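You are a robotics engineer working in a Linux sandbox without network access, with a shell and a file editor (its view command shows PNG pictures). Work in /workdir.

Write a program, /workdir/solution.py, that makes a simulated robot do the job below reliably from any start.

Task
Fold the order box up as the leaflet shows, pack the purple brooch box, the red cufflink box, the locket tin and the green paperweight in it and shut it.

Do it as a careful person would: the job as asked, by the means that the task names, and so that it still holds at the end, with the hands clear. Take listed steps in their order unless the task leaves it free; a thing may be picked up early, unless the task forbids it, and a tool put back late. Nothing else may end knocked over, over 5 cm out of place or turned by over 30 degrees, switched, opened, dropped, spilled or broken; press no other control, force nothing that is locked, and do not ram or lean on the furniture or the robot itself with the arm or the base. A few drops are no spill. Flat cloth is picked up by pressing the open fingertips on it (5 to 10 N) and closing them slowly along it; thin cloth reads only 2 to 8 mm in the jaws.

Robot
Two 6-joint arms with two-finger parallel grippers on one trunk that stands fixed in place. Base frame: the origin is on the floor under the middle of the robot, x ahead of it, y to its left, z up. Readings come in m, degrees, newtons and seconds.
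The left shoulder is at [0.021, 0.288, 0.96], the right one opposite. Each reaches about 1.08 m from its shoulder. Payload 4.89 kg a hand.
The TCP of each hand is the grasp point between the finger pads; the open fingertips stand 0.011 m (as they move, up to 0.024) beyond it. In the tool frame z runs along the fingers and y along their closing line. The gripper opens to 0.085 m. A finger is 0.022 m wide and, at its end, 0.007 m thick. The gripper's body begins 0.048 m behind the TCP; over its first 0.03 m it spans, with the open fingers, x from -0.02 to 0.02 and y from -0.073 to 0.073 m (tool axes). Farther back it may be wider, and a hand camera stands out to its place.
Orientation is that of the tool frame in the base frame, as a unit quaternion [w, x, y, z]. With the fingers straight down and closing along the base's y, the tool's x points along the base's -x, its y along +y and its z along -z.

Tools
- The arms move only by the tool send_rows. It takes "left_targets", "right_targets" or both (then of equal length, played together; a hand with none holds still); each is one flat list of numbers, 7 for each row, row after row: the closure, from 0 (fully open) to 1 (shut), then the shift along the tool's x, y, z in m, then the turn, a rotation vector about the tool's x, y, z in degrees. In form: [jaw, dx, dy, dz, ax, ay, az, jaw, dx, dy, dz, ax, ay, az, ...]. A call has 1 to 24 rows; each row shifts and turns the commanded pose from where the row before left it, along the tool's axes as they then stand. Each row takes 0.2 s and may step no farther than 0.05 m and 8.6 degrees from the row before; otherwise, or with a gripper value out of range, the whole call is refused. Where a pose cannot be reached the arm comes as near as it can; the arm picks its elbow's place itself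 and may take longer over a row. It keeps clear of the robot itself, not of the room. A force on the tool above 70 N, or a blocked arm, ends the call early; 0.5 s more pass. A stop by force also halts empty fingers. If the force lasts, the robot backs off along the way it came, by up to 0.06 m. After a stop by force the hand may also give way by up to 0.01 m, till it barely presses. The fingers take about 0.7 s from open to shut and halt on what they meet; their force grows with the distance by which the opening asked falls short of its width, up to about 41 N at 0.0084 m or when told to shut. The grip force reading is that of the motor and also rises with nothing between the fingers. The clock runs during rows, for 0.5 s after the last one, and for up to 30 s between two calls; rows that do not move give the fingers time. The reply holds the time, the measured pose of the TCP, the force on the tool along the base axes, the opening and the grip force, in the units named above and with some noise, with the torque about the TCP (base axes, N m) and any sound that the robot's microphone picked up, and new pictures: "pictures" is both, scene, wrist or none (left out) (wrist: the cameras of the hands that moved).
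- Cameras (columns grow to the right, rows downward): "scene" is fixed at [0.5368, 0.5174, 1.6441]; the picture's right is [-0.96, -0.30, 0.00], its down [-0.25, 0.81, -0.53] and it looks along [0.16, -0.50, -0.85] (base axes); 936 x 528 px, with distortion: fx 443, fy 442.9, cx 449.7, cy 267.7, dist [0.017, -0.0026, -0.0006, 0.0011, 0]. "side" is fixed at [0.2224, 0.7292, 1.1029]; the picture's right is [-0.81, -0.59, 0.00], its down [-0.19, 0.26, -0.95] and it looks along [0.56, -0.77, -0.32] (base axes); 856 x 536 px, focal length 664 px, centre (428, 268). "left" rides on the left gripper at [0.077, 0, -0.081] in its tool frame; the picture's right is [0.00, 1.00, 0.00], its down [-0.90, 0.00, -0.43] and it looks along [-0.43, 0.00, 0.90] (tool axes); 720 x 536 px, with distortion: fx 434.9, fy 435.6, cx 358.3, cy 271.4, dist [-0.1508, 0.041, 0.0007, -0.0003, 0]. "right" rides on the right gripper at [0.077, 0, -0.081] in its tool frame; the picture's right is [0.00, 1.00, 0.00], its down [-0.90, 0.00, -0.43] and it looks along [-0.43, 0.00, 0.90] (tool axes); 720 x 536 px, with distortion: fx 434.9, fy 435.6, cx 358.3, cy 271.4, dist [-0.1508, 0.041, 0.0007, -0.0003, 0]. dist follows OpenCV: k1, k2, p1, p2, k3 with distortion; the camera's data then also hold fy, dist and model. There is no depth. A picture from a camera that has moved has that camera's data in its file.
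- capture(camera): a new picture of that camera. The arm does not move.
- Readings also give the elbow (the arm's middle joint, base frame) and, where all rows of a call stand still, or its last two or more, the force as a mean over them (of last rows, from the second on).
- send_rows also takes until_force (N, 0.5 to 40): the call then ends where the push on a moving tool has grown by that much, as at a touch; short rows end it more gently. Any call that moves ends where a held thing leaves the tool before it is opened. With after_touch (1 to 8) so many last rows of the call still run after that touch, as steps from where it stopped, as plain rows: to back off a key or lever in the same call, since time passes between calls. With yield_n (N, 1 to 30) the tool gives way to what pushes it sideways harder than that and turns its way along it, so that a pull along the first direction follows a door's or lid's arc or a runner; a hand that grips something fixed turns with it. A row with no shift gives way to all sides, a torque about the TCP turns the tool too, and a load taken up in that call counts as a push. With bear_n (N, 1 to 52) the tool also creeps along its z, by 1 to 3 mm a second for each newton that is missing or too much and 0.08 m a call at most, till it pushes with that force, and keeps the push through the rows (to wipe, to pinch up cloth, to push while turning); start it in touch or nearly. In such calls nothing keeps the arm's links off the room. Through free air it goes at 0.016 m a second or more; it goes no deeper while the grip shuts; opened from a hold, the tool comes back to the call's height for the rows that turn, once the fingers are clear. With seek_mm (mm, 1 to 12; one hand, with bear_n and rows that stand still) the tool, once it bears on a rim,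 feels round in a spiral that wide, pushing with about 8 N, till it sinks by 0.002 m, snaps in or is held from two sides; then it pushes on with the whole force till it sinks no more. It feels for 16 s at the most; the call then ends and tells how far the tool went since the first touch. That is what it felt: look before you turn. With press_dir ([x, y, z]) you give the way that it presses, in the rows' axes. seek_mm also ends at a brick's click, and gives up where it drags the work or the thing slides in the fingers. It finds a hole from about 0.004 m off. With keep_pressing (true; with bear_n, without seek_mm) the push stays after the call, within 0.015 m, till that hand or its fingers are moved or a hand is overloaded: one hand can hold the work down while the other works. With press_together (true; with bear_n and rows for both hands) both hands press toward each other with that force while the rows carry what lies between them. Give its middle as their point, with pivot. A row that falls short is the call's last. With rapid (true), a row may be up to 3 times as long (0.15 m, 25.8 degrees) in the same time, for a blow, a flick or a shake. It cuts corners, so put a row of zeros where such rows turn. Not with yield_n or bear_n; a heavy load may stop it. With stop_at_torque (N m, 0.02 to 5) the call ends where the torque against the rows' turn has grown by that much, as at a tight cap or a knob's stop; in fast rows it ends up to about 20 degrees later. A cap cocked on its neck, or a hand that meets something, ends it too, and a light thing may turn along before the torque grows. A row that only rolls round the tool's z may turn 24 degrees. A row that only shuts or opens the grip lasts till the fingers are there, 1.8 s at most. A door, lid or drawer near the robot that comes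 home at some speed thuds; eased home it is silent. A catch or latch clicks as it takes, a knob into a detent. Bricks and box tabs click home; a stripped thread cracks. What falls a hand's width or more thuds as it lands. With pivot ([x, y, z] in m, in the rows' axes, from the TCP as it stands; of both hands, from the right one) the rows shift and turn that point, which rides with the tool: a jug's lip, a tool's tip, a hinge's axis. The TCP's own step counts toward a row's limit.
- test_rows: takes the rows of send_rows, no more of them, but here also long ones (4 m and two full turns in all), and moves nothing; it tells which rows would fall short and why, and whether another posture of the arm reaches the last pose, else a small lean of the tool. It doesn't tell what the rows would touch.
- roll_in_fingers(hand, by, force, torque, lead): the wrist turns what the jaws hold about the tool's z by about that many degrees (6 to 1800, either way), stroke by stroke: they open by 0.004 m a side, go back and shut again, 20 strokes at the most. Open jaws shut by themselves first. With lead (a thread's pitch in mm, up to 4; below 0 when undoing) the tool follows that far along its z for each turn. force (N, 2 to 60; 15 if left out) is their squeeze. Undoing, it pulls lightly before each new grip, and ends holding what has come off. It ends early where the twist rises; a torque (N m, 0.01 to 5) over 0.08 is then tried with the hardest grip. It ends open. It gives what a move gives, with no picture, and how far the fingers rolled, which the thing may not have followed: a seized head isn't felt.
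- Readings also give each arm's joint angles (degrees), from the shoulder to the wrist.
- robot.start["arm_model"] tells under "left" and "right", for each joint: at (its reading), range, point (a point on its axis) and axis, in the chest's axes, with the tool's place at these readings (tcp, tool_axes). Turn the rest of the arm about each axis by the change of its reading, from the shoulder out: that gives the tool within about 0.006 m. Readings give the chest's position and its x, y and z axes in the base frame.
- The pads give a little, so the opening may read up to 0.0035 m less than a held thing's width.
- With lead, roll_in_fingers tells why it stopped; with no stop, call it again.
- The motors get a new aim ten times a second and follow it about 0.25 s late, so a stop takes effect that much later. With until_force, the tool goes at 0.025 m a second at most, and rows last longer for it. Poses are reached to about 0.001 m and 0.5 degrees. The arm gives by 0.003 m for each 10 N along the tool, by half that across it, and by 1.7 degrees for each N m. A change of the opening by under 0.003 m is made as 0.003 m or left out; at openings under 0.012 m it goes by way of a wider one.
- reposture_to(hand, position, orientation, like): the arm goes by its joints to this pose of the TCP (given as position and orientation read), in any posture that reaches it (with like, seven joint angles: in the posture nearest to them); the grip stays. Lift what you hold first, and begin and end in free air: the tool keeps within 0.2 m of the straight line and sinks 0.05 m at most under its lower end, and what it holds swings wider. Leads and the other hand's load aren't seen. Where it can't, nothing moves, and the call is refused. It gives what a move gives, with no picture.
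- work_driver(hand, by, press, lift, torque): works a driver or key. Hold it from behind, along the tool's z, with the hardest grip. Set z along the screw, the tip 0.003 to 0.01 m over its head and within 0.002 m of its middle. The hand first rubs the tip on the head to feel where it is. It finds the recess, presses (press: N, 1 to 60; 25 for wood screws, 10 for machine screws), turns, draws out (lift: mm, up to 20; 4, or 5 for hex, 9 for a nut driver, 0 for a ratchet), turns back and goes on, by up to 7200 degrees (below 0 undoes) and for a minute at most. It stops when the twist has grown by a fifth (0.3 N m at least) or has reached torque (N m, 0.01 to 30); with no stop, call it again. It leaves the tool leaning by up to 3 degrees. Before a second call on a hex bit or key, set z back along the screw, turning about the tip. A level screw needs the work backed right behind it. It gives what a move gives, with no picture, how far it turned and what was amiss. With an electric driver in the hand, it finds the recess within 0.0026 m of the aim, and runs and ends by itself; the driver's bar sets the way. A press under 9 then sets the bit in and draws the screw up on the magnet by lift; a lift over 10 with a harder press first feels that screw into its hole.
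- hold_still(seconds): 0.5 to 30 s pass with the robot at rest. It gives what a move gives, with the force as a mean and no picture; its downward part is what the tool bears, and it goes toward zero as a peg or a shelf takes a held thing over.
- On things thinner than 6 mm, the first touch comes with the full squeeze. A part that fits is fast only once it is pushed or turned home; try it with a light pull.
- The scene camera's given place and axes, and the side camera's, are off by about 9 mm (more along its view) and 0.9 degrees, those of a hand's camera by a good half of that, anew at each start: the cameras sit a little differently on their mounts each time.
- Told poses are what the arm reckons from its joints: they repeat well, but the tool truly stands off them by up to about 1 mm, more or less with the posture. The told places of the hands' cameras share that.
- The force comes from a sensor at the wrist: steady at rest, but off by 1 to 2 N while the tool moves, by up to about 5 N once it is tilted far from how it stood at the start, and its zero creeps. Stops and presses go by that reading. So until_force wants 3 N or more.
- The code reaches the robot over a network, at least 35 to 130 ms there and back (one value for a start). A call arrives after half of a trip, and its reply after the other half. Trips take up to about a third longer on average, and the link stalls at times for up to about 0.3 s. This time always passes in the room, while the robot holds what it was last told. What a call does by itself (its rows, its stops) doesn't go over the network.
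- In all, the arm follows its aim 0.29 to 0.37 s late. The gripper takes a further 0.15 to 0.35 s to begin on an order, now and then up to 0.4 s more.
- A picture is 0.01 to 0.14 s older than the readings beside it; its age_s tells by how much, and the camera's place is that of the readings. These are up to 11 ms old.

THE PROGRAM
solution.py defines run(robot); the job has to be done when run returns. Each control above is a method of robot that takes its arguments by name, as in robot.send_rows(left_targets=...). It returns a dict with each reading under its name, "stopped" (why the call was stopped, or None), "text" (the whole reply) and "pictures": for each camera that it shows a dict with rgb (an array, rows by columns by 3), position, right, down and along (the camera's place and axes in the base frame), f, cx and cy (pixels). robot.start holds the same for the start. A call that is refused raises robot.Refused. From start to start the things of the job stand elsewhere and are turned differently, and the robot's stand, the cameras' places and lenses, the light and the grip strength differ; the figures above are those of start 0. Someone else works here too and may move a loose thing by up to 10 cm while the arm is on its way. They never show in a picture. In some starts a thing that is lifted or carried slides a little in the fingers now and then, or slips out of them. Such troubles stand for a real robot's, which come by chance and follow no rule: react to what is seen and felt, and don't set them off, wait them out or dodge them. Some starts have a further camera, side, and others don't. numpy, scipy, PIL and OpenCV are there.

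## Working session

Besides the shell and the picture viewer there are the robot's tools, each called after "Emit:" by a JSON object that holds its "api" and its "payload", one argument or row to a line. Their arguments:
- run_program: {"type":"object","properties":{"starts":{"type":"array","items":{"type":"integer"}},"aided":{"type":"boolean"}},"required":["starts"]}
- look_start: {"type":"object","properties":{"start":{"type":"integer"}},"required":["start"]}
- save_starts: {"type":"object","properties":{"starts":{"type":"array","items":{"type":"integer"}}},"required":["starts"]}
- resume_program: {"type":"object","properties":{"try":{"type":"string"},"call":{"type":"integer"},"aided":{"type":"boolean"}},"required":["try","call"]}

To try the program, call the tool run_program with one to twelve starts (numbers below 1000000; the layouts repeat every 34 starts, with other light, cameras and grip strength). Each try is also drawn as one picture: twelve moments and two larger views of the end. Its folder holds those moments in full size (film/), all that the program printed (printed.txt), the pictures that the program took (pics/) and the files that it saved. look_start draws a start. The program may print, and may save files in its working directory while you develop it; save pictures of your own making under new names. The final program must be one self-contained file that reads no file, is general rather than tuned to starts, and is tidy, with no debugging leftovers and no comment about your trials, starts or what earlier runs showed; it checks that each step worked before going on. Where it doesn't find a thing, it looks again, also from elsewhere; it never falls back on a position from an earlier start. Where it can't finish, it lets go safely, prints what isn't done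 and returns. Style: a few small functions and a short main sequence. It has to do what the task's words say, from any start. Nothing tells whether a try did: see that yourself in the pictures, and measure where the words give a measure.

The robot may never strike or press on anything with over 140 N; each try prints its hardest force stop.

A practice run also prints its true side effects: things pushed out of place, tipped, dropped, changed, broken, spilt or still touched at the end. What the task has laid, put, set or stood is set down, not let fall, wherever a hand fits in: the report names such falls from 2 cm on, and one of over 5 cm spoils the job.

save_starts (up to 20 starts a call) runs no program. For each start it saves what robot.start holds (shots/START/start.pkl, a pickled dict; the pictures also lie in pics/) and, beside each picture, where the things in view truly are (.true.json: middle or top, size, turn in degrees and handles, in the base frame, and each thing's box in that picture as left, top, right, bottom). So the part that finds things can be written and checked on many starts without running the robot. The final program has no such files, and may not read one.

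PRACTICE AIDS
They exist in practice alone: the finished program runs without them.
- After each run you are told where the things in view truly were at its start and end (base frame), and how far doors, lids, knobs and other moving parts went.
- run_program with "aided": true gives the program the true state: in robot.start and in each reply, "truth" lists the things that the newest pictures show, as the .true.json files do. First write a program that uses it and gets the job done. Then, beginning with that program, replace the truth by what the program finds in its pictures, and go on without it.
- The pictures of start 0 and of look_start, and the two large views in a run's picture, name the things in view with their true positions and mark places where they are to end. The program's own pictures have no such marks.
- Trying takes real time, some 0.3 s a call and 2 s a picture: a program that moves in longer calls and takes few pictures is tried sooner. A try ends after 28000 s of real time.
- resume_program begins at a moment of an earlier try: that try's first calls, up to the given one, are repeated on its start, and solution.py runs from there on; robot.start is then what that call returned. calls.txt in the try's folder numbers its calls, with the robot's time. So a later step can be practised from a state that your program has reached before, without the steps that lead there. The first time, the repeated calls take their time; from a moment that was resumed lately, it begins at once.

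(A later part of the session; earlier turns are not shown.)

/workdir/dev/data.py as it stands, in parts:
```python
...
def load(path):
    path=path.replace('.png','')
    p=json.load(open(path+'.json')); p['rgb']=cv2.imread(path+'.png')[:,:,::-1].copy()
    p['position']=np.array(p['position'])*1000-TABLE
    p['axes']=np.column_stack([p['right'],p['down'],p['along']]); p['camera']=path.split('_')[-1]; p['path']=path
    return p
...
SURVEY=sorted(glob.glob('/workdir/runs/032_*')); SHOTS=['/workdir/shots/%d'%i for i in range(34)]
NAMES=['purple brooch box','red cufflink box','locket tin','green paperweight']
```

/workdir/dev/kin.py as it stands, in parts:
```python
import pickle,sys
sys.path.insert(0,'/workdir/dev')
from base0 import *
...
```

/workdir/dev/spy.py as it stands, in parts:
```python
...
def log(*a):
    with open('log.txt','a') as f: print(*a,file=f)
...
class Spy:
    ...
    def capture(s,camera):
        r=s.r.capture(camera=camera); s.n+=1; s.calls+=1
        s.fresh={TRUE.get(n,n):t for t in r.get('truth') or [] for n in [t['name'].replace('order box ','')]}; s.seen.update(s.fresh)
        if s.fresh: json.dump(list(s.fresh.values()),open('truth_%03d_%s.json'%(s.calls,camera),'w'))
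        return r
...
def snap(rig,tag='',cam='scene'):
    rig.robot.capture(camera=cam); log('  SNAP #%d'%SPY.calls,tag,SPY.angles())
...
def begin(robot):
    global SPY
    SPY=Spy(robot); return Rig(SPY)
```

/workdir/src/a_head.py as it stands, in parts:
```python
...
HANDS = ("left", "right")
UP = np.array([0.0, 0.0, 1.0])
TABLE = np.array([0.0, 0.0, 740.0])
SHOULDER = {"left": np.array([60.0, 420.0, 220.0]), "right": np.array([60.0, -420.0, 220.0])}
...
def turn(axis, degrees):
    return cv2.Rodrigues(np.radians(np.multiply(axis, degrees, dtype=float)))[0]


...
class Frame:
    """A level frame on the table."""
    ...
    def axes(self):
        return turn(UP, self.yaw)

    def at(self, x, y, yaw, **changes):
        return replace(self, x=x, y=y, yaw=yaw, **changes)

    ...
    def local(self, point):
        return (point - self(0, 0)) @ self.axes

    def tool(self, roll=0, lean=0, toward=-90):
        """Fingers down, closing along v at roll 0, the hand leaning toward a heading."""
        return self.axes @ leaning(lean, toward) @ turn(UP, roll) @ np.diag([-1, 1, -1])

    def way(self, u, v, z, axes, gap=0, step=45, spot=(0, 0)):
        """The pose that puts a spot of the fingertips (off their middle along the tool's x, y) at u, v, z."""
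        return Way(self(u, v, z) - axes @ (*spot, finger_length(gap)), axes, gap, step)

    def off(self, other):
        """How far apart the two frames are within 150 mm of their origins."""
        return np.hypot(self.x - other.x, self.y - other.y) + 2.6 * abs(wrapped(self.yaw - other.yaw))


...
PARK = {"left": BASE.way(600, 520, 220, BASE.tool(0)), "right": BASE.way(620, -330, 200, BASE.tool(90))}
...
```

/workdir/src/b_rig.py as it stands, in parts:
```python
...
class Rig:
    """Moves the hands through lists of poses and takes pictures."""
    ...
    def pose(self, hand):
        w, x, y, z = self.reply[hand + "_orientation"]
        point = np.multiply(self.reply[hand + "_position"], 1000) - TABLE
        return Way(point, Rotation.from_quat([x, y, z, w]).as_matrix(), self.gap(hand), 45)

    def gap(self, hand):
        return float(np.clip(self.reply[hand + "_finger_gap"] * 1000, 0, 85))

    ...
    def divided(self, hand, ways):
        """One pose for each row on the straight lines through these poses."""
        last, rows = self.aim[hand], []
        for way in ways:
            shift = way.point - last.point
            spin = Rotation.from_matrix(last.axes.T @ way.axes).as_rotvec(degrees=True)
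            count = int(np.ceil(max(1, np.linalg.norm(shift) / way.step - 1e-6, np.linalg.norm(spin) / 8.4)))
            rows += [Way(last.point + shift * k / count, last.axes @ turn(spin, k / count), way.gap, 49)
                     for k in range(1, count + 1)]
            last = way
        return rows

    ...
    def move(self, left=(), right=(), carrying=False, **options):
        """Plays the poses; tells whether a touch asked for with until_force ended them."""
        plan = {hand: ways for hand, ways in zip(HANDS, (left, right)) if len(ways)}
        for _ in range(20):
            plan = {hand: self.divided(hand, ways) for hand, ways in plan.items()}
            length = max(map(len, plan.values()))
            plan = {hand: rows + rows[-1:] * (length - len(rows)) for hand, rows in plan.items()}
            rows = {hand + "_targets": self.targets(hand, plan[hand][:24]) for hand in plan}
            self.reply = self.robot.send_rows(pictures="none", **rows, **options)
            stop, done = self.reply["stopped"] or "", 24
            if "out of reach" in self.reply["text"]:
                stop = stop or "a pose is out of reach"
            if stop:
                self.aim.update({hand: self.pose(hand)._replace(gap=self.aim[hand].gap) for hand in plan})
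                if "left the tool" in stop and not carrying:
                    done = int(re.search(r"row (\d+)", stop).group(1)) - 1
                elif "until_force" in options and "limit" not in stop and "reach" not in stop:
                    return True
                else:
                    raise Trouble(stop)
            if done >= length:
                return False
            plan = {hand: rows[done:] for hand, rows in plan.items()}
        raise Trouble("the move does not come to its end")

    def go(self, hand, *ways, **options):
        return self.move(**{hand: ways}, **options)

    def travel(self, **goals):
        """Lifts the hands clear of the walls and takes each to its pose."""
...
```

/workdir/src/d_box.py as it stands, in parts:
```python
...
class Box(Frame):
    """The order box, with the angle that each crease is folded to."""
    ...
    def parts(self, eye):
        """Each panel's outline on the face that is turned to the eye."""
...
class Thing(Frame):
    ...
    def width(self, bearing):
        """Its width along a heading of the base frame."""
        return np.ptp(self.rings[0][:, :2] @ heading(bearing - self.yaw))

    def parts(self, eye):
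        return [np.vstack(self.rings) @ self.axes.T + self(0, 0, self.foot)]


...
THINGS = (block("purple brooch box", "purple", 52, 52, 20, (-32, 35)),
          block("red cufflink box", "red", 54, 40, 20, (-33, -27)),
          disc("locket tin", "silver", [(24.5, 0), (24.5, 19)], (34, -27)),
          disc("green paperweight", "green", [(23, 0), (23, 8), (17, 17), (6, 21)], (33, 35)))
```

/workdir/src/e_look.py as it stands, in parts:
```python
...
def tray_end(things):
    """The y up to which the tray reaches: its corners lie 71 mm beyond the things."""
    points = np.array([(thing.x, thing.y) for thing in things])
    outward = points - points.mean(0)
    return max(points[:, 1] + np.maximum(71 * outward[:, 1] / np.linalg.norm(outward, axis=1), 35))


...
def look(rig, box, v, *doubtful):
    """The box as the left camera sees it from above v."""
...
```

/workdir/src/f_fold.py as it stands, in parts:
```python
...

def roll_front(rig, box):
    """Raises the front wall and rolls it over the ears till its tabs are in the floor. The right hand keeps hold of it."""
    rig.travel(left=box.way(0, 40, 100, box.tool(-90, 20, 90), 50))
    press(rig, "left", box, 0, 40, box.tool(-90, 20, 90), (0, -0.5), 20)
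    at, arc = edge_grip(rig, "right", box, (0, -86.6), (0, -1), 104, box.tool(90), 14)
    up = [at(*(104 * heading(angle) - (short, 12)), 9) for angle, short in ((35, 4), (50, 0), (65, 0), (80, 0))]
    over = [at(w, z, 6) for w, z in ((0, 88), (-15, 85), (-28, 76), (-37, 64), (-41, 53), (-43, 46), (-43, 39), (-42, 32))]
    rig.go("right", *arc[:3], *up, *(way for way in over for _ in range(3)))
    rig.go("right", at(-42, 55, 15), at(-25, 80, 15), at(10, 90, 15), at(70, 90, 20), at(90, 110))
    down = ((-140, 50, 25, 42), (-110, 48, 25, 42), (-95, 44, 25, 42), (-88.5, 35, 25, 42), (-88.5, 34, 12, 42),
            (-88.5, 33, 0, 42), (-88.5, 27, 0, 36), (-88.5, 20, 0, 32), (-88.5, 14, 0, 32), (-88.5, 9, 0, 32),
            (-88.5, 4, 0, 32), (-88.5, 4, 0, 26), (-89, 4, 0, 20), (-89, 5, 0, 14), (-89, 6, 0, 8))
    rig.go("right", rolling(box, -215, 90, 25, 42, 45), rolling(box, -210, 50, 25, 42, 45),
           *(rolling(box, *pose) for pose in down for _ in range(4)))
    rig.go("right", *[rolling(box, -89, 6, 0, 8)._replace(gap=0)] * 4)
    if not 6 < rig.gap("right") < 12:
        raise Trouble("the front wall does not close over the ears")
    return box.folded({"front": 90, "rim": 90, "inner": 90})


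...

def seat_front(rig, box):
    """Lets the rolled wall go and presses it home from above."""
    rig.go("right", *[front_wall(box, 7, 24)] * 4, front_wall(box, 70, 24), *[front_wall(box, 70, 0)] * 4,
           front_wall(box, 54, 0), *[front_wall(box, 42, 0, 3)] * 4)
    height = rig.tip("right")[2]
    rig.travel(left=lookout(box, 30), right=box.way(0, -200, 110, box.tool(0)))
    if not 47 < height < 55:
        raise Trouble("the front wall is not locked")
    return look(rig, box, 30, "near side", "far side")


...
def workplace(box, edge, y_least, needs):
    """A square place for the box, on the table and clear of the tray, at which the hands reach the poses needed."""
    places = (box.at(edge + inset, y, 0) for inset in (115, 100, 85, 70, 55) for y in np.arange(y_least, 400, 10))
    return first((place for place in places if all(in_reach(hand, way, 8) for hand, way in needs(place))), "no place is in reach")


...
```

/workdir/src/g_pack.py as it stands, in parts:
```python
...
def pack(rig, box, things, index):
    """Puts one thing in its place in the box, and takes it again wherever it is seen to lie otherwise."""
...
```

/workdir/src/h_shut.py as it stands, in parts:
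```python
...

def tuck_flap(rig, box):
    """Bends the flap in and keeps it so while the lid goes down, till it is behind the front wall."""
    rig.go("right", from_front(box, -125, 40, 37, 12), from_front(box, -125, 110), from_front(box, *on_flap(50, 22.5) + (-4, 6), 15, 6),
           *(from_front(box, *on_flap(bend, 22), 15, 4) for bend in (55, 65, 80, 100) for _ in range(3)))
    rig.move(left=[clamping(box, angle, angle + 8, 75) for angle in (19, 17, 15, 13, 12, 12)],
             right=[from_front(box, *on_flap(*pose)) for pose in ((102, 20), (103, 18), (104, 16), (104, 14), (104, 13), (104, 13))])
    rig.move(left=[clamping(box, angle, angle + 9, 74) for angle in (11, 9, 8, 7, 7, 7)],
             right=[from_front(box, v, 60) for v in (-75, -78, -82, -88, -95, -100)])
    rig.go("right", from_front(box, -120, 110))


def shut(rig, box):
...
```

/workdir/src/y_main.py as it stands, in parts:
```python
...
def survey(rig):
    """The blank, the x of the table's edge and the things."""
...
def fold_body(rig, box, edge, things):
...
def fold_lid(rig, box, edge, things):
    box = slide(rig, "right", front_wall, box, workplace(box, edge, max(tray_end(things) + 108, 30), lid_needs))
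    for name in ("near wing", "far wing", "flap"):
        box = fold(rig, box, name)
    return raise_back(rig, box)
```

```bash
cd /workdir; cat > dev/mock.py <<'E'
"""kinematic dry run of the plan on all layouts: reach, joint range, hand-hand and hand-leaflet clearance"""
import sys; sys.path.insert(0,'/workdir/dev')
import kin, data, pickle, collections
from data import *
L=pickle.load(open('/workdir/dev/layouts.pkl','rb'))
EDGE={2:625,4:575,9:575,11:575,26:575,28:575,29:575}
def joints(hand,p,R):
    f=R[:,2]; w=p-242*f-SHOULDER[hand]; sg=np.sign(SHOULDER[hand][1])
    sw=np.arctan2(w[1],w[0])+np.arcsin(134/np.hypot(*w[:2]))*sg
    o=np.array([np.cos(sw),np.sin(sw),0]); side=np.cross(UP,o); a,b=o@f,f[2]
    n=(-b*o+a*UP)/np.hypot(a,b); c=w-100*n; d=np.hypot(c@o,c[2])
    q6=np.degrees(np.arctan2(R[:,1]@n,-R[:,0]@n))
    W=w+SHOULDER[hand]
    return d,q6,[W-100*n,W-100*n+sg*127*side,W-100*n+sg*127*side-120*c/np.linalg.norm(c)]
def spheres(hand,p,R,g):
    S=[(0,s*(g/2+3),12,10) for s in(-1,1)]+[(0,s*(g/2+12),-25,17) for s in(-1,1)]+[(0,0,-80,42),(0,0,-125,40),(0,0,-175,42),(0,0,-242,62),(77,0,-88,27)]
    S=np.array(S,float); P=S[:,:3]@R.T+p
    return np.vstack([P,joints(hand,p,R)[2]]),np.r_[S[:,3],60,60,50]
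class Mock:
    def __init__(s,i):
        st=pickle.load(open(f'/workdir/shots/{i}/start.pkl','rb')); s.p={h:np.array(st[h+'_position'])*1000-TABLE for h in HANDS}
        s.R={h:np.diag([-1.,1,-1]) for h in HANDS}; s.g={h:85. for h in HANDS}; s.t=0; s.notes={}; s.held=0; s.calls=0
    def tag(s):
        f=sys._getframe(2); names=[]
        while f: names.append(f.f_code.co_name); last=f; f=f.f_back
        return [n for n in names if n not in('go','move','travel','send_rows','reply','wait','tag')][0]
    def note(s,k,v,worst=min): s.notes[k]=worst(s.notes.get(k,v),v)
    def reply(s):
        r={'stopped':None,'text':'','clock':s.t}; tag=s.tag()
        for h in HANDS:
            r[h+'_position']=(s.p[h]+TABLE)/1000; r[h+'_orientation']=np.roll(Rotation.from_matrix(s.R[h]).as_quat(),1)
            g=s.g[h]
            if g==0 and tag in('slide','roll_front'): g=9 if h=='right' else 3
            if tag in('pick','put','look') and g<50 and h=='right': g+=9
            r[h+'_finger_gap']=g/1000; r[h+'_force']=[0,0,40]
            if tag=='seat_front': r[h+'_position']=r[h+'_position']+(0,0,0.009)
        return r
    def hold_still(s,seconds): s.t+=seconds; s.calls+=1; return s.reply()
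    def send_rows(s,pictures,until_force=None,**rows):
        rows={k[:-8]:np.reshape(v,(-1,7)) for k,v in rows.items()}; tag=s.tag(); s.t+=0.6; s.calls+=1
        for k in range(len(next(iter(rows.values())))):
            s.t+=0.2
            for h,r in rows.items():
                r=r[k]; assert 0<=r[0]<=1 and np.linalg.norm(r[1:4])<=0.05 and np.linalg.norm(r[4:])<=8.6,(tag,r)
                s.p[h]=s.p[h]+s.R[h]@r[1:4]*1000; s.R[h]=s.R[h]@turn(r[4:],1); s.g[h]=85*(1-r[0])
                d,q6,_=joints(h,s.p[h],s.R[h])
                if d>812: s.note(('reach',h,tag),round(d),max)
                if abs(q6)>165: s.note(('q6',h,tag),round(abs(q6)),max)
                P,r=spheres(h,s.p[h],s.R[h],s.g[h]); m=(P[:,0]+r-(s.edge+365+0.35*np.maximum(P[:,2],0)))[P[:,2]-r<275]
                if len(m) and m.max()>-5: s.note(('leaflet',h,tag),round(m.max()),max)
            (A,a),(B,b)=(spheres(h,s.p[h],s.R[h],s.g[h]) for h in HANDS)
            D=np.linalg.norm(A[:,None]-B,axis=2)-a[:,None]-b
            if D.min()<15: s.note(('hands',tag),(round(D.min()),*map(int,np.unravel_index(D.argmin(),D.shape))))
        return s.reply()
def one(i):
    l=L[i]; T=l['T']; m=Mock(i); m.edge=EDGE.get(i,575 if l['edge']<600 else 625); rig=Rig(m); true=Box(*l['pose'])
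    real={th.name:th.at(*np.multiply(T[th.name]['centre'][:2],1000),T[th.name]['yaw']) for th in THINGS}
    D=data.__dict__; rig.picture=lambda h:{'x':1}
    D.update(segmented=lambda p,c:p,box_in=lambda p,b,d:b,misfit=lambda *a:0,remounted=lambda p,e:p,table_edge=lambda *a:m.edge,fitted=lambda v,x,s:x,
      searched=lambda p,b,*a:(true if isinstance(b,Box) else real[b.name],1),thing_in=lambda p,t,w:t)
    places=[]; slide0=D.setdefault('slide0',D['slide'])
    def slide(rig,hand,wall,box,goal):
        c=np.mean([(t.x,t.y) for t in real.values()],0); tray=Frame(*c,real['locket tin'].yaw); worst=99
        for pl in np.linspace((box.x,box.y,box.yaw),(goal.x,goal.y,goal.yaw),20):
            P=np.vstack(box.at(*pl).parts(np.array([0,0,1e4]))); P=P[P[:,2]<14]
            worst=min(worst,(abs(tray.local(P)[:,:2]).max(1)-95).min())
        places.append((round(goal.x-m.edge),round(goal.y),'tray %d'%worst)); return slide0(rig,hand,wall,box,goal)
    D['slide']=slide; grips=[]; grip0=D.setdefault('grip0',D['grip_on'])
    def grip(t,b,o): g=grip0(t,b,o); grips.append((round(g[0]),g[1],round(t.width(g[0]+90)))); return g
    D['grip_on']=grip
    try:
        box,edge,things=survey(rig); box=fold_body(rig,box,edge,things); box=fold_lid(rig,box,edge,things)
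        for k in range(4): box=pack(rig,box,things,k)
        shut(rig,box)
    except Trouble as e: print('  TROUBLE',e)
    print(i,'t%d'%m.t,m.calls,places,grips,{' '.join(k):v for k,v in m.notes.items() if k[0]!='hands' or 'v' in sys.argv or k[1] not in('tuck_flap','shut')})
for i in [int(a) for a in sys.argv[1:] if a.isdigit()] or range(34): one(i)
E
python3 dev/mock.py 0 22 v
```

```text
0 t590 206 [(115, 234, 'tray 21'), (115, 30, 'tray 55')] [(71, 0, 52), (-29, 0, 40), (67, 0, 49), (67, 0, 46)] {'q6 left look': 177, 'hands bend_in': (8, 8, 4), 'q6 left roll_front': 177, 'q6 left edge_grip': 180}
  TROUBLE no place is in reach
22 t284 94 [(70, 301, 'tray 30')] [] {'reach right pinned': 827, 'reach right press': 827, 'reach right slide': 826, 'q6 left look': 180, 'hands bend_in': (8, 8, 4), 'q6 left roll_front': 176, 'reach right roll_front': 820}
```

```bash
cd /workdir; python3 - <<'E'
s=open('src/b_rig.py').read()
s=s.replace('''.as_rotvec(degrees=True)
            count =''','''.as_rotvec(degrees=True)
            roll = np.diff([np.degrees(np.arctan2(*-axes[1::-1, 0])) for axes in (last.axes, way.axes)])[0]
            if abs(roll) > 120 and roll * spin[2] > 0:  # the wrist can't turn the camera through straight ahead
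                spin *= 1 - 360 / np.linalg.norm(spin)
            count =''')
open('src/b_rig.py','w').write(s)
E
cat > dev/r_drag.py <<'E'
def run(robot):
    rig=begin(robot)
    box,edge,things=survey(rig); snap(rig); t=SPY.pose()
    log('SURVEY',t.local(box(0,0)).round(2),box.yaw-t.yaw,edge,[(th.colour,round(th.x),round(th.y)) for th in things],tray_end(things),rig.mount)
    goal=workplace(box, edge, tray_end(things) + 222, body_needs); log(goal)
    rig.travel(right=PARK['right'])
    for depth in (5,5):
        at=lambda b,z,st=45:b.way(0,50,z,b.tool(0),85,st)
        rig.travel(left=at(box,60))
        rig.go('left',at(box,12),*[at(box,3-depth,4)]*4)
        path = np.linspace((box.x, box.y, box.yaw), (goal.x, goal.y, goal.yaw), int(box.off(goal) / 12) + 2)
        rig.go('left',*(at(box.at(*p),3-depth) for p in path[:len(path)//2+1]))
        rig.go('left',*(at(box.at(*p),3-depth) for p in path[len(path)//2:]))
        rig.go('left',at(goal,10,6),at(goal,60))
        box=look(rig,box.at(*path[-1]),60)
        if box.off(goal)<10: break
E
dev/mk r_drag.py
```

```text
(no output)
```

Emit:
{"api": "run_program", "payload": {
  "starts": [65,86,46],
  "aided": true
}}

```text
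start 65: the program ran to its end; ended at 68 s after 33 calls; force stops 0; side effects: none; picture: runs/033_start65/film.png
truly, at the start (base frame, m): order box middle [0.801, 0.244, 0.741], turned 30.0 degrees; purple brooch box middle [0.916, -0.159, 0.762], turned -143.0 degrees; order box inside top [0.8, 0.245, 0.743], turned 30.0 degrees; red cufflink box middle [0.792, -0.133, 0.762], turned -153.0 degrees; locket tin middle [0.841, -0.208, 0.761], turned -147.0 degrees; green paperweight middle [0.867, -0.084, 0.762], turned -147.0 degrees; brown project board middle [0.854, -0.146, 0.746], turned -147.0 degrees; order box left back ear middle [0.642, 0.28, 0.741], turned to 0.0 degrees (shut 90.0, open 0.0); order box left side middle [0.698, 0.184, 0.741], turned to 0.0 degrees (shut 90.0, open 0.0); order box left lid wing middle [0.596, 0.38, 0.741], turned to 0.0 degrees (shut 90.0, open 0.0); order box back wall middle [0.745, 0.34, 0.741], turned to -0.0 degrees (shut 90.0, open 0.0); order box left front ear middle [0.754, 0.087, 0.741], turned to -0.0 degrees (shut 90.0, open 0.0); order box lid middle [0.692, 0.432, 0.741], turned to -0.0 degrees (shut 90.0, open 0.0); order box front wall middle [0.857, 0.148, 0.741], turned to -0.0 degrees (shut 90.0, open 0.0); order box lid flap middle [0.641, 0.52, 0.741], turned to 0.0 degrees (shut 90.0, open 0.0); order box wall top middle [0.871, 0.124, 0.741], turned to -0.0 degrees (shut 90.0, open 0.0)
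truly, at the end (base frame, m): order box middle [0.773, 0.227, 0.741], turned 26.0 degrees; purple brooch box middle [0.916, -0.159, 0.762], turned -143.0 degrees; order box inside top [0.772, 0.229, 0.743], turned 26.0 degrees; red cufflink box middle [0.792, -0.133, 0.762], turned -153.0 degrees; locket tin middle [0.841, -0.208, 0.761], turned -147.0 degrees; green paperweight middle [0.867, -0.084, 0.762], turned -147.0 degrees; order box back wall middle [0.724, 0.327, 0.741], turned to 0.0 degrees (shut 90.0, open 0.0); order box right back ear middle [0.832, 0.379, 0.742], turned to 0.1 degrees (shut 90.0, open 0.0); order box lid middle [0.678, 0.423, 0.741], turned to -0.0 degrees (shut 90.0, open 0.0); order box left back ear middle [0.617, 0.275, 0.742], turned to 0.1 degrees (shut 90.0, open 0.0); order box right side middle [0.88, 0.279, 0.742], turned to 0.0 degrees (shut 90.0, open 0.0); order box right lid wing middle [0.775, 0.473, 0.742], turned to 0.0 degrees (shut 90.0, open 0.0); order box left side middle [0.665, 0.176, 0.742], turned to 0.1 degrees (shut 90.0, open 0.0); order box left lid wing middle [0.579, 0.379, 0.741], turned to 0.0 degrees (shut 90.0, open 0.0); order box lid flap middle [0.634, 0.514, 0.741], turned to -0.0 degrees (shut 90.0, open 0.0); order box front wall middle [0.821, 0.127, 0.742], turned to 0.0 degrees (shut 90.0, open 0.0)
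truly, parts that move: order box left back ear turns from 90 (shut) to 0 (open) degrees: 0 at the start, 0 to 0.1 on the way, 0.1 at the end; order box left side turns from 90 (shut) to 0 (open) degrees: 0 at the start, 0 to 0.1 on the way, 0.1 at the end; order box left lid wing turns from 90 (shut) to 0 (open) degrees: 0 at the start, 0 to 0 on the way, 0 at the end; order box back wall turns from 90 (shut) to 0 (open) degrees: -0 at the start, -0 to -0 on the way, 0 at the end; order box left front ear turns from 90 (shut) to 0 (open) degrees: -0 at the start, -0 to -0 on the way, -0 at the end; order box lid turns from 90 (shut) to 0 (open) degrees: -0 at the start, -0 to -0 on the way, -0 at the end; order box front wall turns from 90 (shut) to 0 (open) degrees: -0 at the start, -0 to -0 on the way, 0 at the end; order box lid flap turns from 90 (shut) to 0 (open) degrees: 0 at the start, 0 to 0 on the way, -0 at the end

start 86: the program ran to its end; ended at 75 s after 37 calls; force stops 0; side effects: none; picture: runs/033_start86/film.png
truly, at the start (base frame, m): order box middle [0.779, 0.373, 0.741], turned -4.0 degrees; purple brooch box middle [0.745, -0.195, 0.762], turned 113.0 degrees; order box inside top [0.779, 0.375, 0.743], turned -4.0 degrees; red cufflink box middle [0.802, -0.081, 0.762], turned 103.0 degrees; locket tin middle [0.716, -0.11, 0.761], turned 109.0 degrees; green paperweight middle [0.83, -0.166, 0.762], turned 109.0 degrees; order box left side middle [0.66, 0.381, 0.741], turned to 0.0 degrees (shut 90.0, open 0.0); order box left front ear middle [0.653, 0.268, 0.741], turned to -0.0 degrees (shut 90.0, open 0.0); order box left back ear middle [0.667, 0.491, 0.741], turned to 0.0 degrees (shut 90.0, open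 0.0); order box front wall middle [0.772, 0.262, 0.741], turned to -0.0 degrees (shut 90.0, open 0.0); order box wall top middle [0.77, 0.234, 0.741], turned to -0.0 degrees (shut 90.0, open 0.0); order box inner wall middle [0.769, 0.207, 0.741], turned to -0.0 degrees (shut 90.0, open 0.0); order box back wall middle [0.786, 0.484, 0.741], turned to -0.0 degrees (shut 90.0, open 0.0); order box left lid wing middle [0.684, 0.6, 0.741], turned to 0.0 degrees (shut 90.0, open 0.0); order box right side middle [0.898, 0.366, 0.741], turned to 0.0 degrees (shut 90.0, open 0.0); order box lid middle [0.792, 0.59, 0.741], turned to 0.0 degrees (shut 90.0, open 0.0)
truly, at the end (base frame, m): order box middle [0.735, 0.225, 0.741], turned 0.0 degrees; purple brooch box middle [0.745, -0.195, 0.762], turned 113.0 degrees; order box inside top [0.735, 0.226, 0.743], turned 0.0 degrees; red cufflink box middle [0.802, -0.081, 0.762], turned 103.0 degrees; locket tin middle [0.716, -0.11, 0.761], turned 109.0 degrees; green paperweight middle [0.83, -0.166, 0.762], turned 109.0 degrees; order box back wall middle [0.735, 0.336, 0.741], turned to 0.0 degrees (shut 90.0, open 0.0); order box left back ear middle [0.616, 0.335, 0.742], turned to 0.2 degrees (shut 90.0, open 0.0); order box right back ear middle [0.854, 0.335, 0.742], turned to 0.3 degrees (shut 90.0, open 0.0); order box lid middle [0.735, 0.442, 0.741], turned to -0.0 degrees (shut 90.0, open 0.0); order box left side middle [0.616, 0.224, 0.742], turned to 0.3 degrees (shut 90.0, open 0.0); order box right side middle [0.854, 0.225, 0.742], turned to 0.3 degrees (shut 90.0, open 0.0); order box left lid wing middle [0.626, 0.445, 0.742], turned to 0.1 degrees (shut 90.0, open 0.0); brown project board middle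 [0.773, -0.138, 0.746], turned 109.0 degrees; order box right lid wing middle [0.844, 0.445, 0.742], turned to 0.1 degrees (shut 90.0, open 0.0); order box front wall middle [0.735, 0.113, 0.742], turned to 0.0 degrees (shut 90.0, open 0.0)
truly, parts that move: order box left side turns from 90 (shut) to 0 (open) degrees: 0 at the start, 0 to 0.3 on the way, 0.3 at the end; order box left front ear turns from 90 (shut) to 0 (open) degrees: -0 at the start, -0 to -0 on the way, 0 at the end; order box left back ear turns from 90 (shut) to 0 (open) degrees: 0 at the start, 0 to 0.2 on the way, 0.2 at the end; order box front wall turns from 90 (shut) to 0 (open) degrees: -0 at the start, -0 to 0.2 on the way, 0 at the end; order box wall top turns from 90 (shut) to 0 (open) degrees: -0 at the start, -0 to -0 on the way, 0 at the end; order box inner wall turns from 90 (shut) to 0 (open) degrees: -0 at the start, -0 to -0 on the way, -0 at the end; order box back wall turns from 90 (shut) to 0 (open) degrees: -0 at the start, -0 to -0 on the way, 0 at the end; order box left lid wing turns from 90 (shut) to 0 (open) degrees: 0 at the start, 0 to 0.1 on the way, 0.1 at the end

start 46: the program ran to its end; ended at 68 s after 33 calls; force stops 0; side effects: none; picture: runs/033_start46/film.png
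truly, at the start (base frame, m): order box middle [0.831, 0.214, 0.741], turned -7.0 degrees; purple brooch box middle [0.806, -0.21, 0.762], turned -136.0 degrees; order box inside top [0.831, 0.216, 0.743], turned -7.0 degrees; red cufflink box middle [0.679, -0.197, 0.762], turned -146.0 degrees; locket tin middle [0.737, -0.267, 0.761], turned -140.0 degrees; green paperweight middle [0.749, -0.14, 0.762], turned -140.0 degrees; brown project board middle [0.743, -0.203, 0.746], turned -140.0 degrees; order box left front ear middle [0.699, 0.118, 0.741], turned to -0.0 degrees (shut 90.0, open 0.0); order box left side middle [0.712, 0.229, 0.741], turned to 0.0 degrees (shut 90.0, open 0.0); order box inner wall middle [0.81, 0.049, 0.741], turned to -0.0 degrees (shut 90.0, open 0.0); order box left back ear middle [0.726, 0.339, 0.741], turned to 0.0 degrees (shut 90.0, open 0.0); order box wall top middle [0.813, 0.076, 0.741], turned to -0.0 degrees (shut 90.0, open 0.0); order box front wall middle [0.817, 0.104, 0.741], turned to -0.0 degrees (shut 90.0, open 0.0)
truly, at the end (base frame, m): order box middle [0.709, 0.162, 0.741], turned -2.0 degrees; purple brooch box middle [0.806, -0.21, 0.762], turned -136.0 degrees; order box inside top [0.709, 0.164, 0.743], turned -2.0 degrees; red cufflink box middle [0.679, -0.197, 0.762], turned -146.0 degrees; locket tin middle [0.737, -0.267, 0.761], turned -140.0 degrees; green paperweight middle [0.749, -0.14, 0.762], turned -140.0 degrees; brown project board middle [0.743, -0.203, 0.746], turned -140.0 degrees; order box back wall middle [0.713, 0.273, 0.741], turned to -0.0 degrees (shut 90.0, open 0.0); order box left back ear middle [0.594, 0.278, 0.742], turned to 0.2 degrees (shut 90.0, open 0.0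); order box lid middle [0.717, 0.379, 0.741], turned to 0.0 degrees (shut 90.0, open 0.0); order box right back ear middle [0.832, 0.268, 0.742], turned to 0.3 degrees (shut 90.0, open 0.0); order box left side middle [0.59, 0.167, 0.742], turned to 0.2 degrees (shut 90.0, open 0.0); order box left lid wing middle [0.608, 0.387, 0.742], turned to 0.0 degrees (shut 90.0, open 0.0); order box right side middle [0.828, 0.158, 0.742], turned to 0.2 degrees (shut 90.0, open 0.0); order box right lid wing middle [0.826, 0.378, 0.742], turned to 0.0 degrees (shut 90.0, open 0.0); order box front wall middle [0.704, 0.051, 0.742], turned to 0.0 degrees (shut 90.0, open 0.0)
truly, parts that move: order box left front ear turns from 90 (shut) to 0 (open) degrees: -0 at the start, -0 to -0 on the way, -0 at the end; order box left side turns from 90 (shut) to 0 (open) degrees: 0 at the start, 0 to 0.2 on the way, 0.2 at the end; order box inner wall turns from 90 (shut) to 0 (open) degrees: -0 at the start, -0 to -0 on the way, 0 at the end; order box left back ear turns from 90 (shut) to 0 (open) degrees: 0 at the start, 0 to 0.2 on the way, 0.2 at the end; order box wall top turns from 90 (shut) to 0 (open) degrees: -0 at the start, -0 to -0 on the way, 0 at the end; order box front wall turns from 90 (shut) to 0 (open) degrees: -0 at the start, -0 to 0.1 on the way, 0 at the end; order box left lid wing turns from 90 (shut) to 0 (open) degrees: 0 at the start, 0 to 0 on the way, 0 at the end; order box lid flap turns from 90 (shut) to 0 (open) degrees: 0 at the start, 0 to 0 on the way, 0 at the end
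```

```bash
cd /workdir; for s in 65 86 46; do sed -E 's/ +/ /g; s/\[ /[/g' runs/033_start$s/log.txt | grep -vE "calibrated|find|look l" | cut -c1-330; echo; done
```

```text
 SNAP #18 
SURVEY [0.77 0.85 0. ] -0.17170767570581447 632.8303396190933 [('purple', 914, -160), ('red', 792, -134), ('silver', 842, -208), ('green', 866, -88)] -18.51677635049468 {'left': array([-1.66647634, 1.23745761, 3.66939319, -0.01414088, 0.55948805, 0.05928058]), 'right': array([-0.57886372, 7.6868279 , -10.43761278, 0.281312 , -0.
Box(x=np.float64(732.8303396190933), y=np.float64(213.4832236495053), yaw=0, folds={})
 38.0 #19 run r tip [-444.2 -408.6 199.9] err [-0.6 -0.2 -0.1] a0.2 F [0. -0.6 -0.1] g0.0 
 40.8 #20 run l tip [-0.3 48.7 60.3] err [-0.3 -1.3 0.3] a0.3 F [0.2 0.6 0. ] g85.0 
 43.2 #21 run l tip [0. 48.8 2. ] err [0. -1.2 4. ] a0.1 F [-1.6 1.4 7.8] g85.0 
 45.8 #22 run l tip [-24.7 50.5 2.1] err [1.5 -1. 4.1] a0.5 F [3.1 -0.6 6.8] g85.0 
 47.9 #23 run l tip [-48.7 48.9 2. ] err [1.1 -1. 4. ] a0.2 F [3.4 -0.8 5. ] g85.0 
 49.4 #24 run l tip [-50.2 49.1 60.3] err [-0.4 -0.7 0.3] a0.1 F [0.4 0.8 -1.1] g85.0 
 BOX #26 run 636.2 213.2 -11.0 mv 125.2 mis 0.206 | err [-134.6 48.4] -37.7 
 BOX #26 run 778.5 231.9 26.4 mv 3.8 mis 0.002 | err [0.9 1. ] -0.3 
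 56.1 #27 run l tip [0. 49.3 59.8] err [0. -0.7 -0.2] a0.2 F [0.6 0.5 0.3] g85.0 
 58.7 #28 run l tip [0.2 48.9 2.1] err [0.3 -1.1 4.1] a0.1 F [-1.4 1.5 7.2] g85.0 
 60.7 #29 run l tip [-11.4 49.4 2. ] err [1.7 -1.2 4. ] a0.3 F [2.5 -0. 7.8] g85.0 
 62.6 #30 run l tip [-25.1 48.2 2. ] err [1.8 -0.4 4. ] a0.2 F [3.6 1.9 7.7] g85.0 
 64.1 #31 run l tip [-26.4 47.9 60.7] err [0.5 -0.7 0.7] a0.3 F [0.4 0.9 -0.8] g85.0 
 BOX #33 run 772.7 228.5 25.3 mv 108.5 mis 0.003 | err [0.8 1.4] -0.4 

 SNAP #21 
SURVEY [-0.76 0.21 0. ] -0.2174359748748138 629.8254427864396 [('purple', 746, -194), ('red', 800, -82), ('silver', 718, -106), ('green', 830, -166)] -18.037301684708275 {'left': array([-5.82692619, -1.08047601, 0.19303693, -0.51572611, 0.56839417, 0.21147627]), 'right': array([2.20595045, 5.31902691, -0.53175348, -0.06512731, 0
Box(x=np.float64(729.8254427864396), y=np.float64(203.96269831529173), yaw=0, folds={})
 44.0 #22 run r tip [-110.5 -712.8 199.8] err [0.8 -0.3 -0.2] a0.2 F [0.3 0.1 0.7] g0.0 
 46.2 #23 run l tip [-0.6 49.2 60.2] err [-0.6 -0.8 0.2] a0.4 F [0.5 0.3 -0.4] g85.0 
 48.8 #24 run l tip [0.4 49.4 2.4] err [0.4 -0.6 4.4] a0.1 F [-2.5 -0.4 8.1] g85.0 
 51.4 #25 run l tip [-18.8 -35.1 2.1] err [1.2 1. 4.1] a0.6 F [0.9 3.4 9.1] g85.0 
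 54.2 #26 run l tip [-38.8 -121.1 2. ] err [1.2 1.3 4. ] a0.7 F [2.3 3.6 7.8] g85.0 
 55.8 #27 run l tip [-40.1 -122.5 60. ] err [-0.1 -0.1 0. ] a0.3 F [0.3 0. -0.3] g85.0 
 BOX #29 run 742.2 262.4 -0.9 mv 62.1 mis 0.002 | err [-0.5 1. ] -0.2 
 62.9 #30 run l tip [0.5 49.8 60.6] err [0.5 -0.2 0.6] a0.3 F [0.2 0.2 -0.2] g85.0 
 65.4 #31 run l tip [-0.2 50.3 2.5] err [-0.2 0.3 4.5] a0.3 F [-2.2 -0.1 8.8] g85.0 
 67.0 #32 run l tip [-4.8 21.4 2.3] err [1.2 0.6 4.3] a0.6 F [0.5 3.8 8.3] g85.0 
 68.6 #33 run l tip [-11.2 -7.2 2.1] err [1. 1.4 4.1] a0.8 F [0.9 4.1 7.8] g85.0 
 70.9 #35 run l tip [-12.2 -9.1 60. ] err [-0. -0.5 0. ] a0.3 F [0.9 -0.4 -0.5] g85.0 
 BOX #37 run 734.1 225.9 -0.2 mv 22.8 mis 0.002 | err [-0.8 1.4] -0.3 

 SNAP #18 
SURVEY [-0.42 0.25 0. ] -0.02665228135653397 582.2707556246679 [('purple', 806, -210), ('red', 680, -198), ('silver', 738, -268), ('green', 750, -142)] -71.38088106271586 {'left': array([2.81517301, 3.88155746, -0.62144401, -0.11297636, 0.23837221, 0.0318707 ]), 'right': array([3.25086339, 2.75709769, -13.30879114, 0.12803227, -
Box(x=np.float64(697.2707556246679), y=np.float64(150.61911893728416), yaw=0, folds={})
 37.7 #19 run r tip [-140.9 -566.6 199.9] err [0. -0.2 -0.1] a0.2 F [-0.4 -0. -0.5] g0.0 
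 40.7 #20 run l tip [-0.5 49.3 60.5] err [-0.5 -0.7 0.6] a0.1 F [-0.6 0.4 -0.1] g84.7 
 43.2 #21 run l tip [0.5 50.2 2.8] err [0.5 0.2 4.8] a0.2 F [-2.5 0.5 5.6] g85.0 
 45.6 #22 run l tip [-63.6 10.5 2.5] err [1.5 0.5 4.5] a0.3 F [2.3 1.7 6. ] g85.0 
 48.0 #23 run l tip [-129. -30.3 2.7] err [1.2 -0.1 4.7] a0.2 F [1.9 2.3 6.1] g85.0 
 49.6 #24 run l tip [-130.1 -30.3 61.4] err [0.1 -0. 1.5] a0.1 F [-0.4 0.7 -0.4] g84.7 
 BOX #26 run 746.4 144.4 6.2 mv 65.6 mis 0.135 | err [11.1 -35.5] 10.1 
 BOX #26 run 737.5 181.7 -4.0 mv 6.6 mis 0.001 | err [-0.4 1.1] -0.1 
 57.0 #27 run l tip [0.3 50.2 61.4] err [0.3 0.2 1.5] a0.2 F [-0.3 0.9 -0.1] g84.7 
 59.6 #28 run l tip [0.2 50.2 2.5] err [0.2 0.2 4.5] a0.2 F [-2.5 0.6 6.9] g85.0 
 61.2 #29 run l tip [-18.7 33.8 2.7] err [2. 0.7 4.7] a0.3 F [1.5 2.5 5.7] g85.0 
 62.7 #30 run l tip [-40.2 16.6 2.7] err [1.2 0.5 4.7] a0.4 F [1.4 2.8 6.1] g85.0 
 64.3 #31 run l tip [-40.7 16.2 61.4] err [0.7 0.1 1.5] a0.2 F [-0.3 0.4 -0.8] g84.7 
 BOX #33 run 708.4 163.5 -2.3 mv 23.0 mis 0.001 | err [-0.3 1.1] -0.1 
```

```bash
cd /workdir; cat > dev/r_drag.py <<'E'
def run(robot):
    rig=begin(robot); rig.travel(right=PARK['right'])
    def where():
        rig.robot.capture(camera='scene'); t=SPY.pose(); return Box(t.x,t.y,t.yaw)
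    rig.travel(left=PARK['left']); box=where(); sg=1
    for depth,step,lean,roll,move in ((5,3,0,0,(-50,0,0)),(5,30,0,0,(50,0,0)),(2.5,12,0,0,(-50,0,0)),(12,12,0,0,(50,0,0)),(5,12,25,90,(-50,0,0)),(5,3,0,0,(0,0,-15)),(5,3,25,90,(0,0,15))):
        low=11*np.sin(np.radians(lean))
        at=lambda b,z,st=45:b.way(0,60,z+low,b.tool(roll,lean,90),85,st)
        rig.travel(left=at(box,60))
        rig.go('left',at(box,12),*[at(box,3-depth,4)]*4)
        c=box(0,60); G=Frame(c[0]+move[0],c[1]+move[1],box.yaw+move[2]); goal=Box(*G(0,-60)[:2],G.yaw)
        path = np.linspace((box.x, box.y, box.yaw), (goal.x, goal.y, goal.yaw), int(box.off(goal) / step) + 2)
        rig.go('left',*(at(box.at(*p),3-depth) for p in path))
        rig.go('left',at(goal,10,6),at(goal,60)); rig.travel(left=PARK['left'])
        new=where(); log('RES',depth,step,lean,move,(new(0,60)-box(0,60)).round(1),round(new.yaw-box.yaw,1)); box=new
E
dev/mk r_drag.py
```

```text
(no output)
```

Emit:
{"api": "resume_program", "payload": {
  "try": "033_start65",
  "call": 18,
  "aided": true
}}

```text
start 65: the program ran to its end; ended at 135 s after 46 calls; force stops 0; side effects: none; picture: runs/034_start65/film.png
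truly, at the start (base frame, m): order box middle [0.801, 0.244, 0.741], turned 30.0 degrees; purple brooch box middle [0.916, -0.159, 0.762], turned -143.0 degrees; order box inside top [0.8, 0.245, 0.743], turned 30.0 degrees; red cufflink box middle [0.792, -0.133, 0.762], turned -153.0 degrees; locket tin middle [0.841, -0.208, 0.761], turned -147.0 degrees; green paperweight middle [0.867, -0.084, 0.762], turned -147.0 degrees; brown project board middle [0.854, -0.146, 0.746], turned -147.0 degrees; order box left back ear middle [0.642, 0.28, 0.741], turned to 0.0 degrees (shut 90.0, open 0.0); order box left side middle [0.698, 0.184, 0.741], turned to 0.0 degrees (shut 90.0, open 0.0); order box left lid wing middle [0.596, 0.38, 0.741], turned to 0.0 degrees (shut 90.0, open 0.0); order box back wall middle [0.745, 0.34, 0.741], turned to -0.0 degrees (shut 90.0, open 0.0); order box left front ear middle [0.754, 0.087, 0.741], turned to -0.0 degrees (shut 90.0, open 0.0); order box lid middle [0.692, 0.432, 0.741], turned to -0.0 degrees (shut 90.0, open 0.0); order box front wall middle [0.857, 0.148, 0.741], turned to -0.0 degrees (shut 90.0, open 0.0); order box lid flap middle [0.641, 0.52, 0.741], turned to 0.0 degrees (shut 90.0, open 0.0); order box wall top middle [0.871, 0.124, 0.741], turned to -0.0 degrees (shut 90.0, open 0.0)
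truly, at the end (base frame, m): order box middle [0.794, 0.249, 0.741], turned 32.0 degrees; purple brooch box middle [0.916, -0.159, 0.762], turned -143.0 degrees; order box inside top [0.793, 0.251, 0.743], turned 32.0 degrees; red cufflink box middle [0.792, -0.133, 0.762], turned -153.0 degrees; locket tin middle [0.841, -0.208, 0.761], turned -147.0 degrees; green paperweight middle [0.867, -0.084, 0.762], turned -147.0 degrees; order box lid flap middle [0.627, 0.521, 0.741], turned to 0.0 degrees (shut 90.0, open 0.0); order box lid middle [0.68, 0.435, 0.742], turned to -0.0 degrees (shut 90.0, open 0.0); order box left lid wing middle [0.585, 0.38, 0.742], turned to 0.1 degrees (shut 90.0, open 0.0); order box right lid wing middle [0.771, 0.494, 0.742], turned to 0.2 degrees (shut 90.0, open 0.0); order box back wall middle [0.735, 0.344, 0.742], turned to 0.0 degrees (shut 90.0, open 0.0); order box left back ear middle [0.634, 0.281, 0.742], turned to 0.4 degrees (shut 90.0, open 0.0); order box right back ear middle [0.837, 0.406, 0.742], turned to 0.4 degrees (shut 90.0, open 0.0); brown project board middle [0.854, -0.146, 0.746], turned -147.0 degrees; order box left side middle [0.692, 0.187, 0.742], turned to 0.3 degrees (shut 90.0, open 0.0); order box right side middle [0.895, 0.312, 0.742], turned to 0.3 degrees (shut 90.0, open 0.0)
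truly, parts that move: order box left back ear turns from 90 (shut) to 0 (open) degrees: 0 at the start, 0 to 0.4 on the way, 0.4 at the end; order box left side turns from 90 (shut) to 0 (open) degrees: 0 at the start, 0 to 0.3 on the way, 0.3 at the end; order box left lid wing turns from 90 (shut) to 0 (open) degrees: 0 at the start, 0 to 0.1 on the way, 0.1 at the end; order box back wall turns from 90 (shut) to 0 (open) degrees: -0 at the start, -0 to -0 on the way, 0 at the end; order box left front ear turns from 90 (shut) to 0 (open) degrees: -0 at the start, -0 to -0 on the way, -0 at the end; order box lid turns from 90 (shut) to 0 (open) degrees: -0 at the start, -0 to -0 on the way, -0 at the end; order box front wall turns from 90 (shut) to 0 (open) degrees: -0 at the start, -0 to -0 on the way, 0 at the end; order box lid flap turns from 90 (shut) to 0 (open) degrees: 0 at the start, 0 to 0 on the way, 0 at the end
```

```bash
cd /workdir; dev/lg 'RES|tip \[[-0-9. ]* [0-9]\.[0-9]*\]'
```

```text
034_start65
 44.4 #5 run l tip [0.1 58.7 2.2] err [0.1 -1.3 4.2] a0.1 F [-1.8 1.3 7.7] g85.0 
 48.7 #6 run l tip [-41.1 83.7 1.9] err [2.1 -1.3 3.9] a0.3 F [2.5 -0.5 5.5] g85.0 
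RES 5 3 0 (-50, 0, 0) [-34.6 -3.2 0.] -0.5
 57.9 #11 run l tip [1.1 59.5 2.] err [1.1 -0.5 4.] a0.1 F [-1.8 1.1 7.3] g85.0 
 59.2 #12 run l tip [44. 34.7 2.1] err [0.6 -0.6 4.1] a0.1 F [-3.2 2.5 8.3] g85.0 
RES 5 30 0 (50, 0, 0) [26. 1.2 0.] -0.2
 68.7 #17 run l tip [0.8 59.7 2.3] err [0.8 -0.3 1.8] a0.2 F [0.4 0.9 1.4] g85.0 
 70.7 #18 run l tip [-43. 83.7 2.3] err [0.5 -0.8 1.8] a0.3 F [0.9 -0.8 1.3] g85.0 
RES 2.5 12 0 (-50, 0, 0) [-5.9 0.2 0.] 0.4
 80.5 #23 run l tip [1. 59.3 1.8] err [0.9 -0.7 10.8] a0.3 F [-4.8 3.3 18.9] g85.0 
RES 12 12 0 (50, 0, 0) [39. 2.1 0.] 0.0
 94.5 #30 run l tip [-0. 60.2 6.6] err [0. 0.3 3.9] a0.3 F [-0.6 0.8 9.2] g85.0 
 96.4 #31 run l tip [-41.9 84.2 6.2] err [1.4 -0.8 3.5] a0.5 F [3.1 -2. 7.] g85.0 
RES 5 12 25 (-50, 0, 0) [-32.3 4.2 0.] 1.4
 108.1 #36 run l tip [0.2 60.5 2.1] err [0.2 0.5 4.1] a0.1 F [-1. 1.8 7.4] g85.0 
 112.8 #37 run l tip [0.3 60.3 1.9] err [0.3 0.4 3.9] a0.7 F [0.3 1. 7.8] g85.0 
RES 5 3 0 (0, 0, -15) [0. 0. 0.] 0.0
 124.3 #42 run l tip [-0.8 59.6 6.9] err [-0.8 -0.4 4.2] a0.3 F [-1.5 1.1 8.3] g85.0 
 129.0 #43 run l tip [-0.2 59.5 6.8] err [-0.2 -0.4 4.1] a0.6 F [0.7 1. 7.4] g85.0 
RES 5 3 25 (0, 0, 15) [-0.5 0.2 0.] 0.3
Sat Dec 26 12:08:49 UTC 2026
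```

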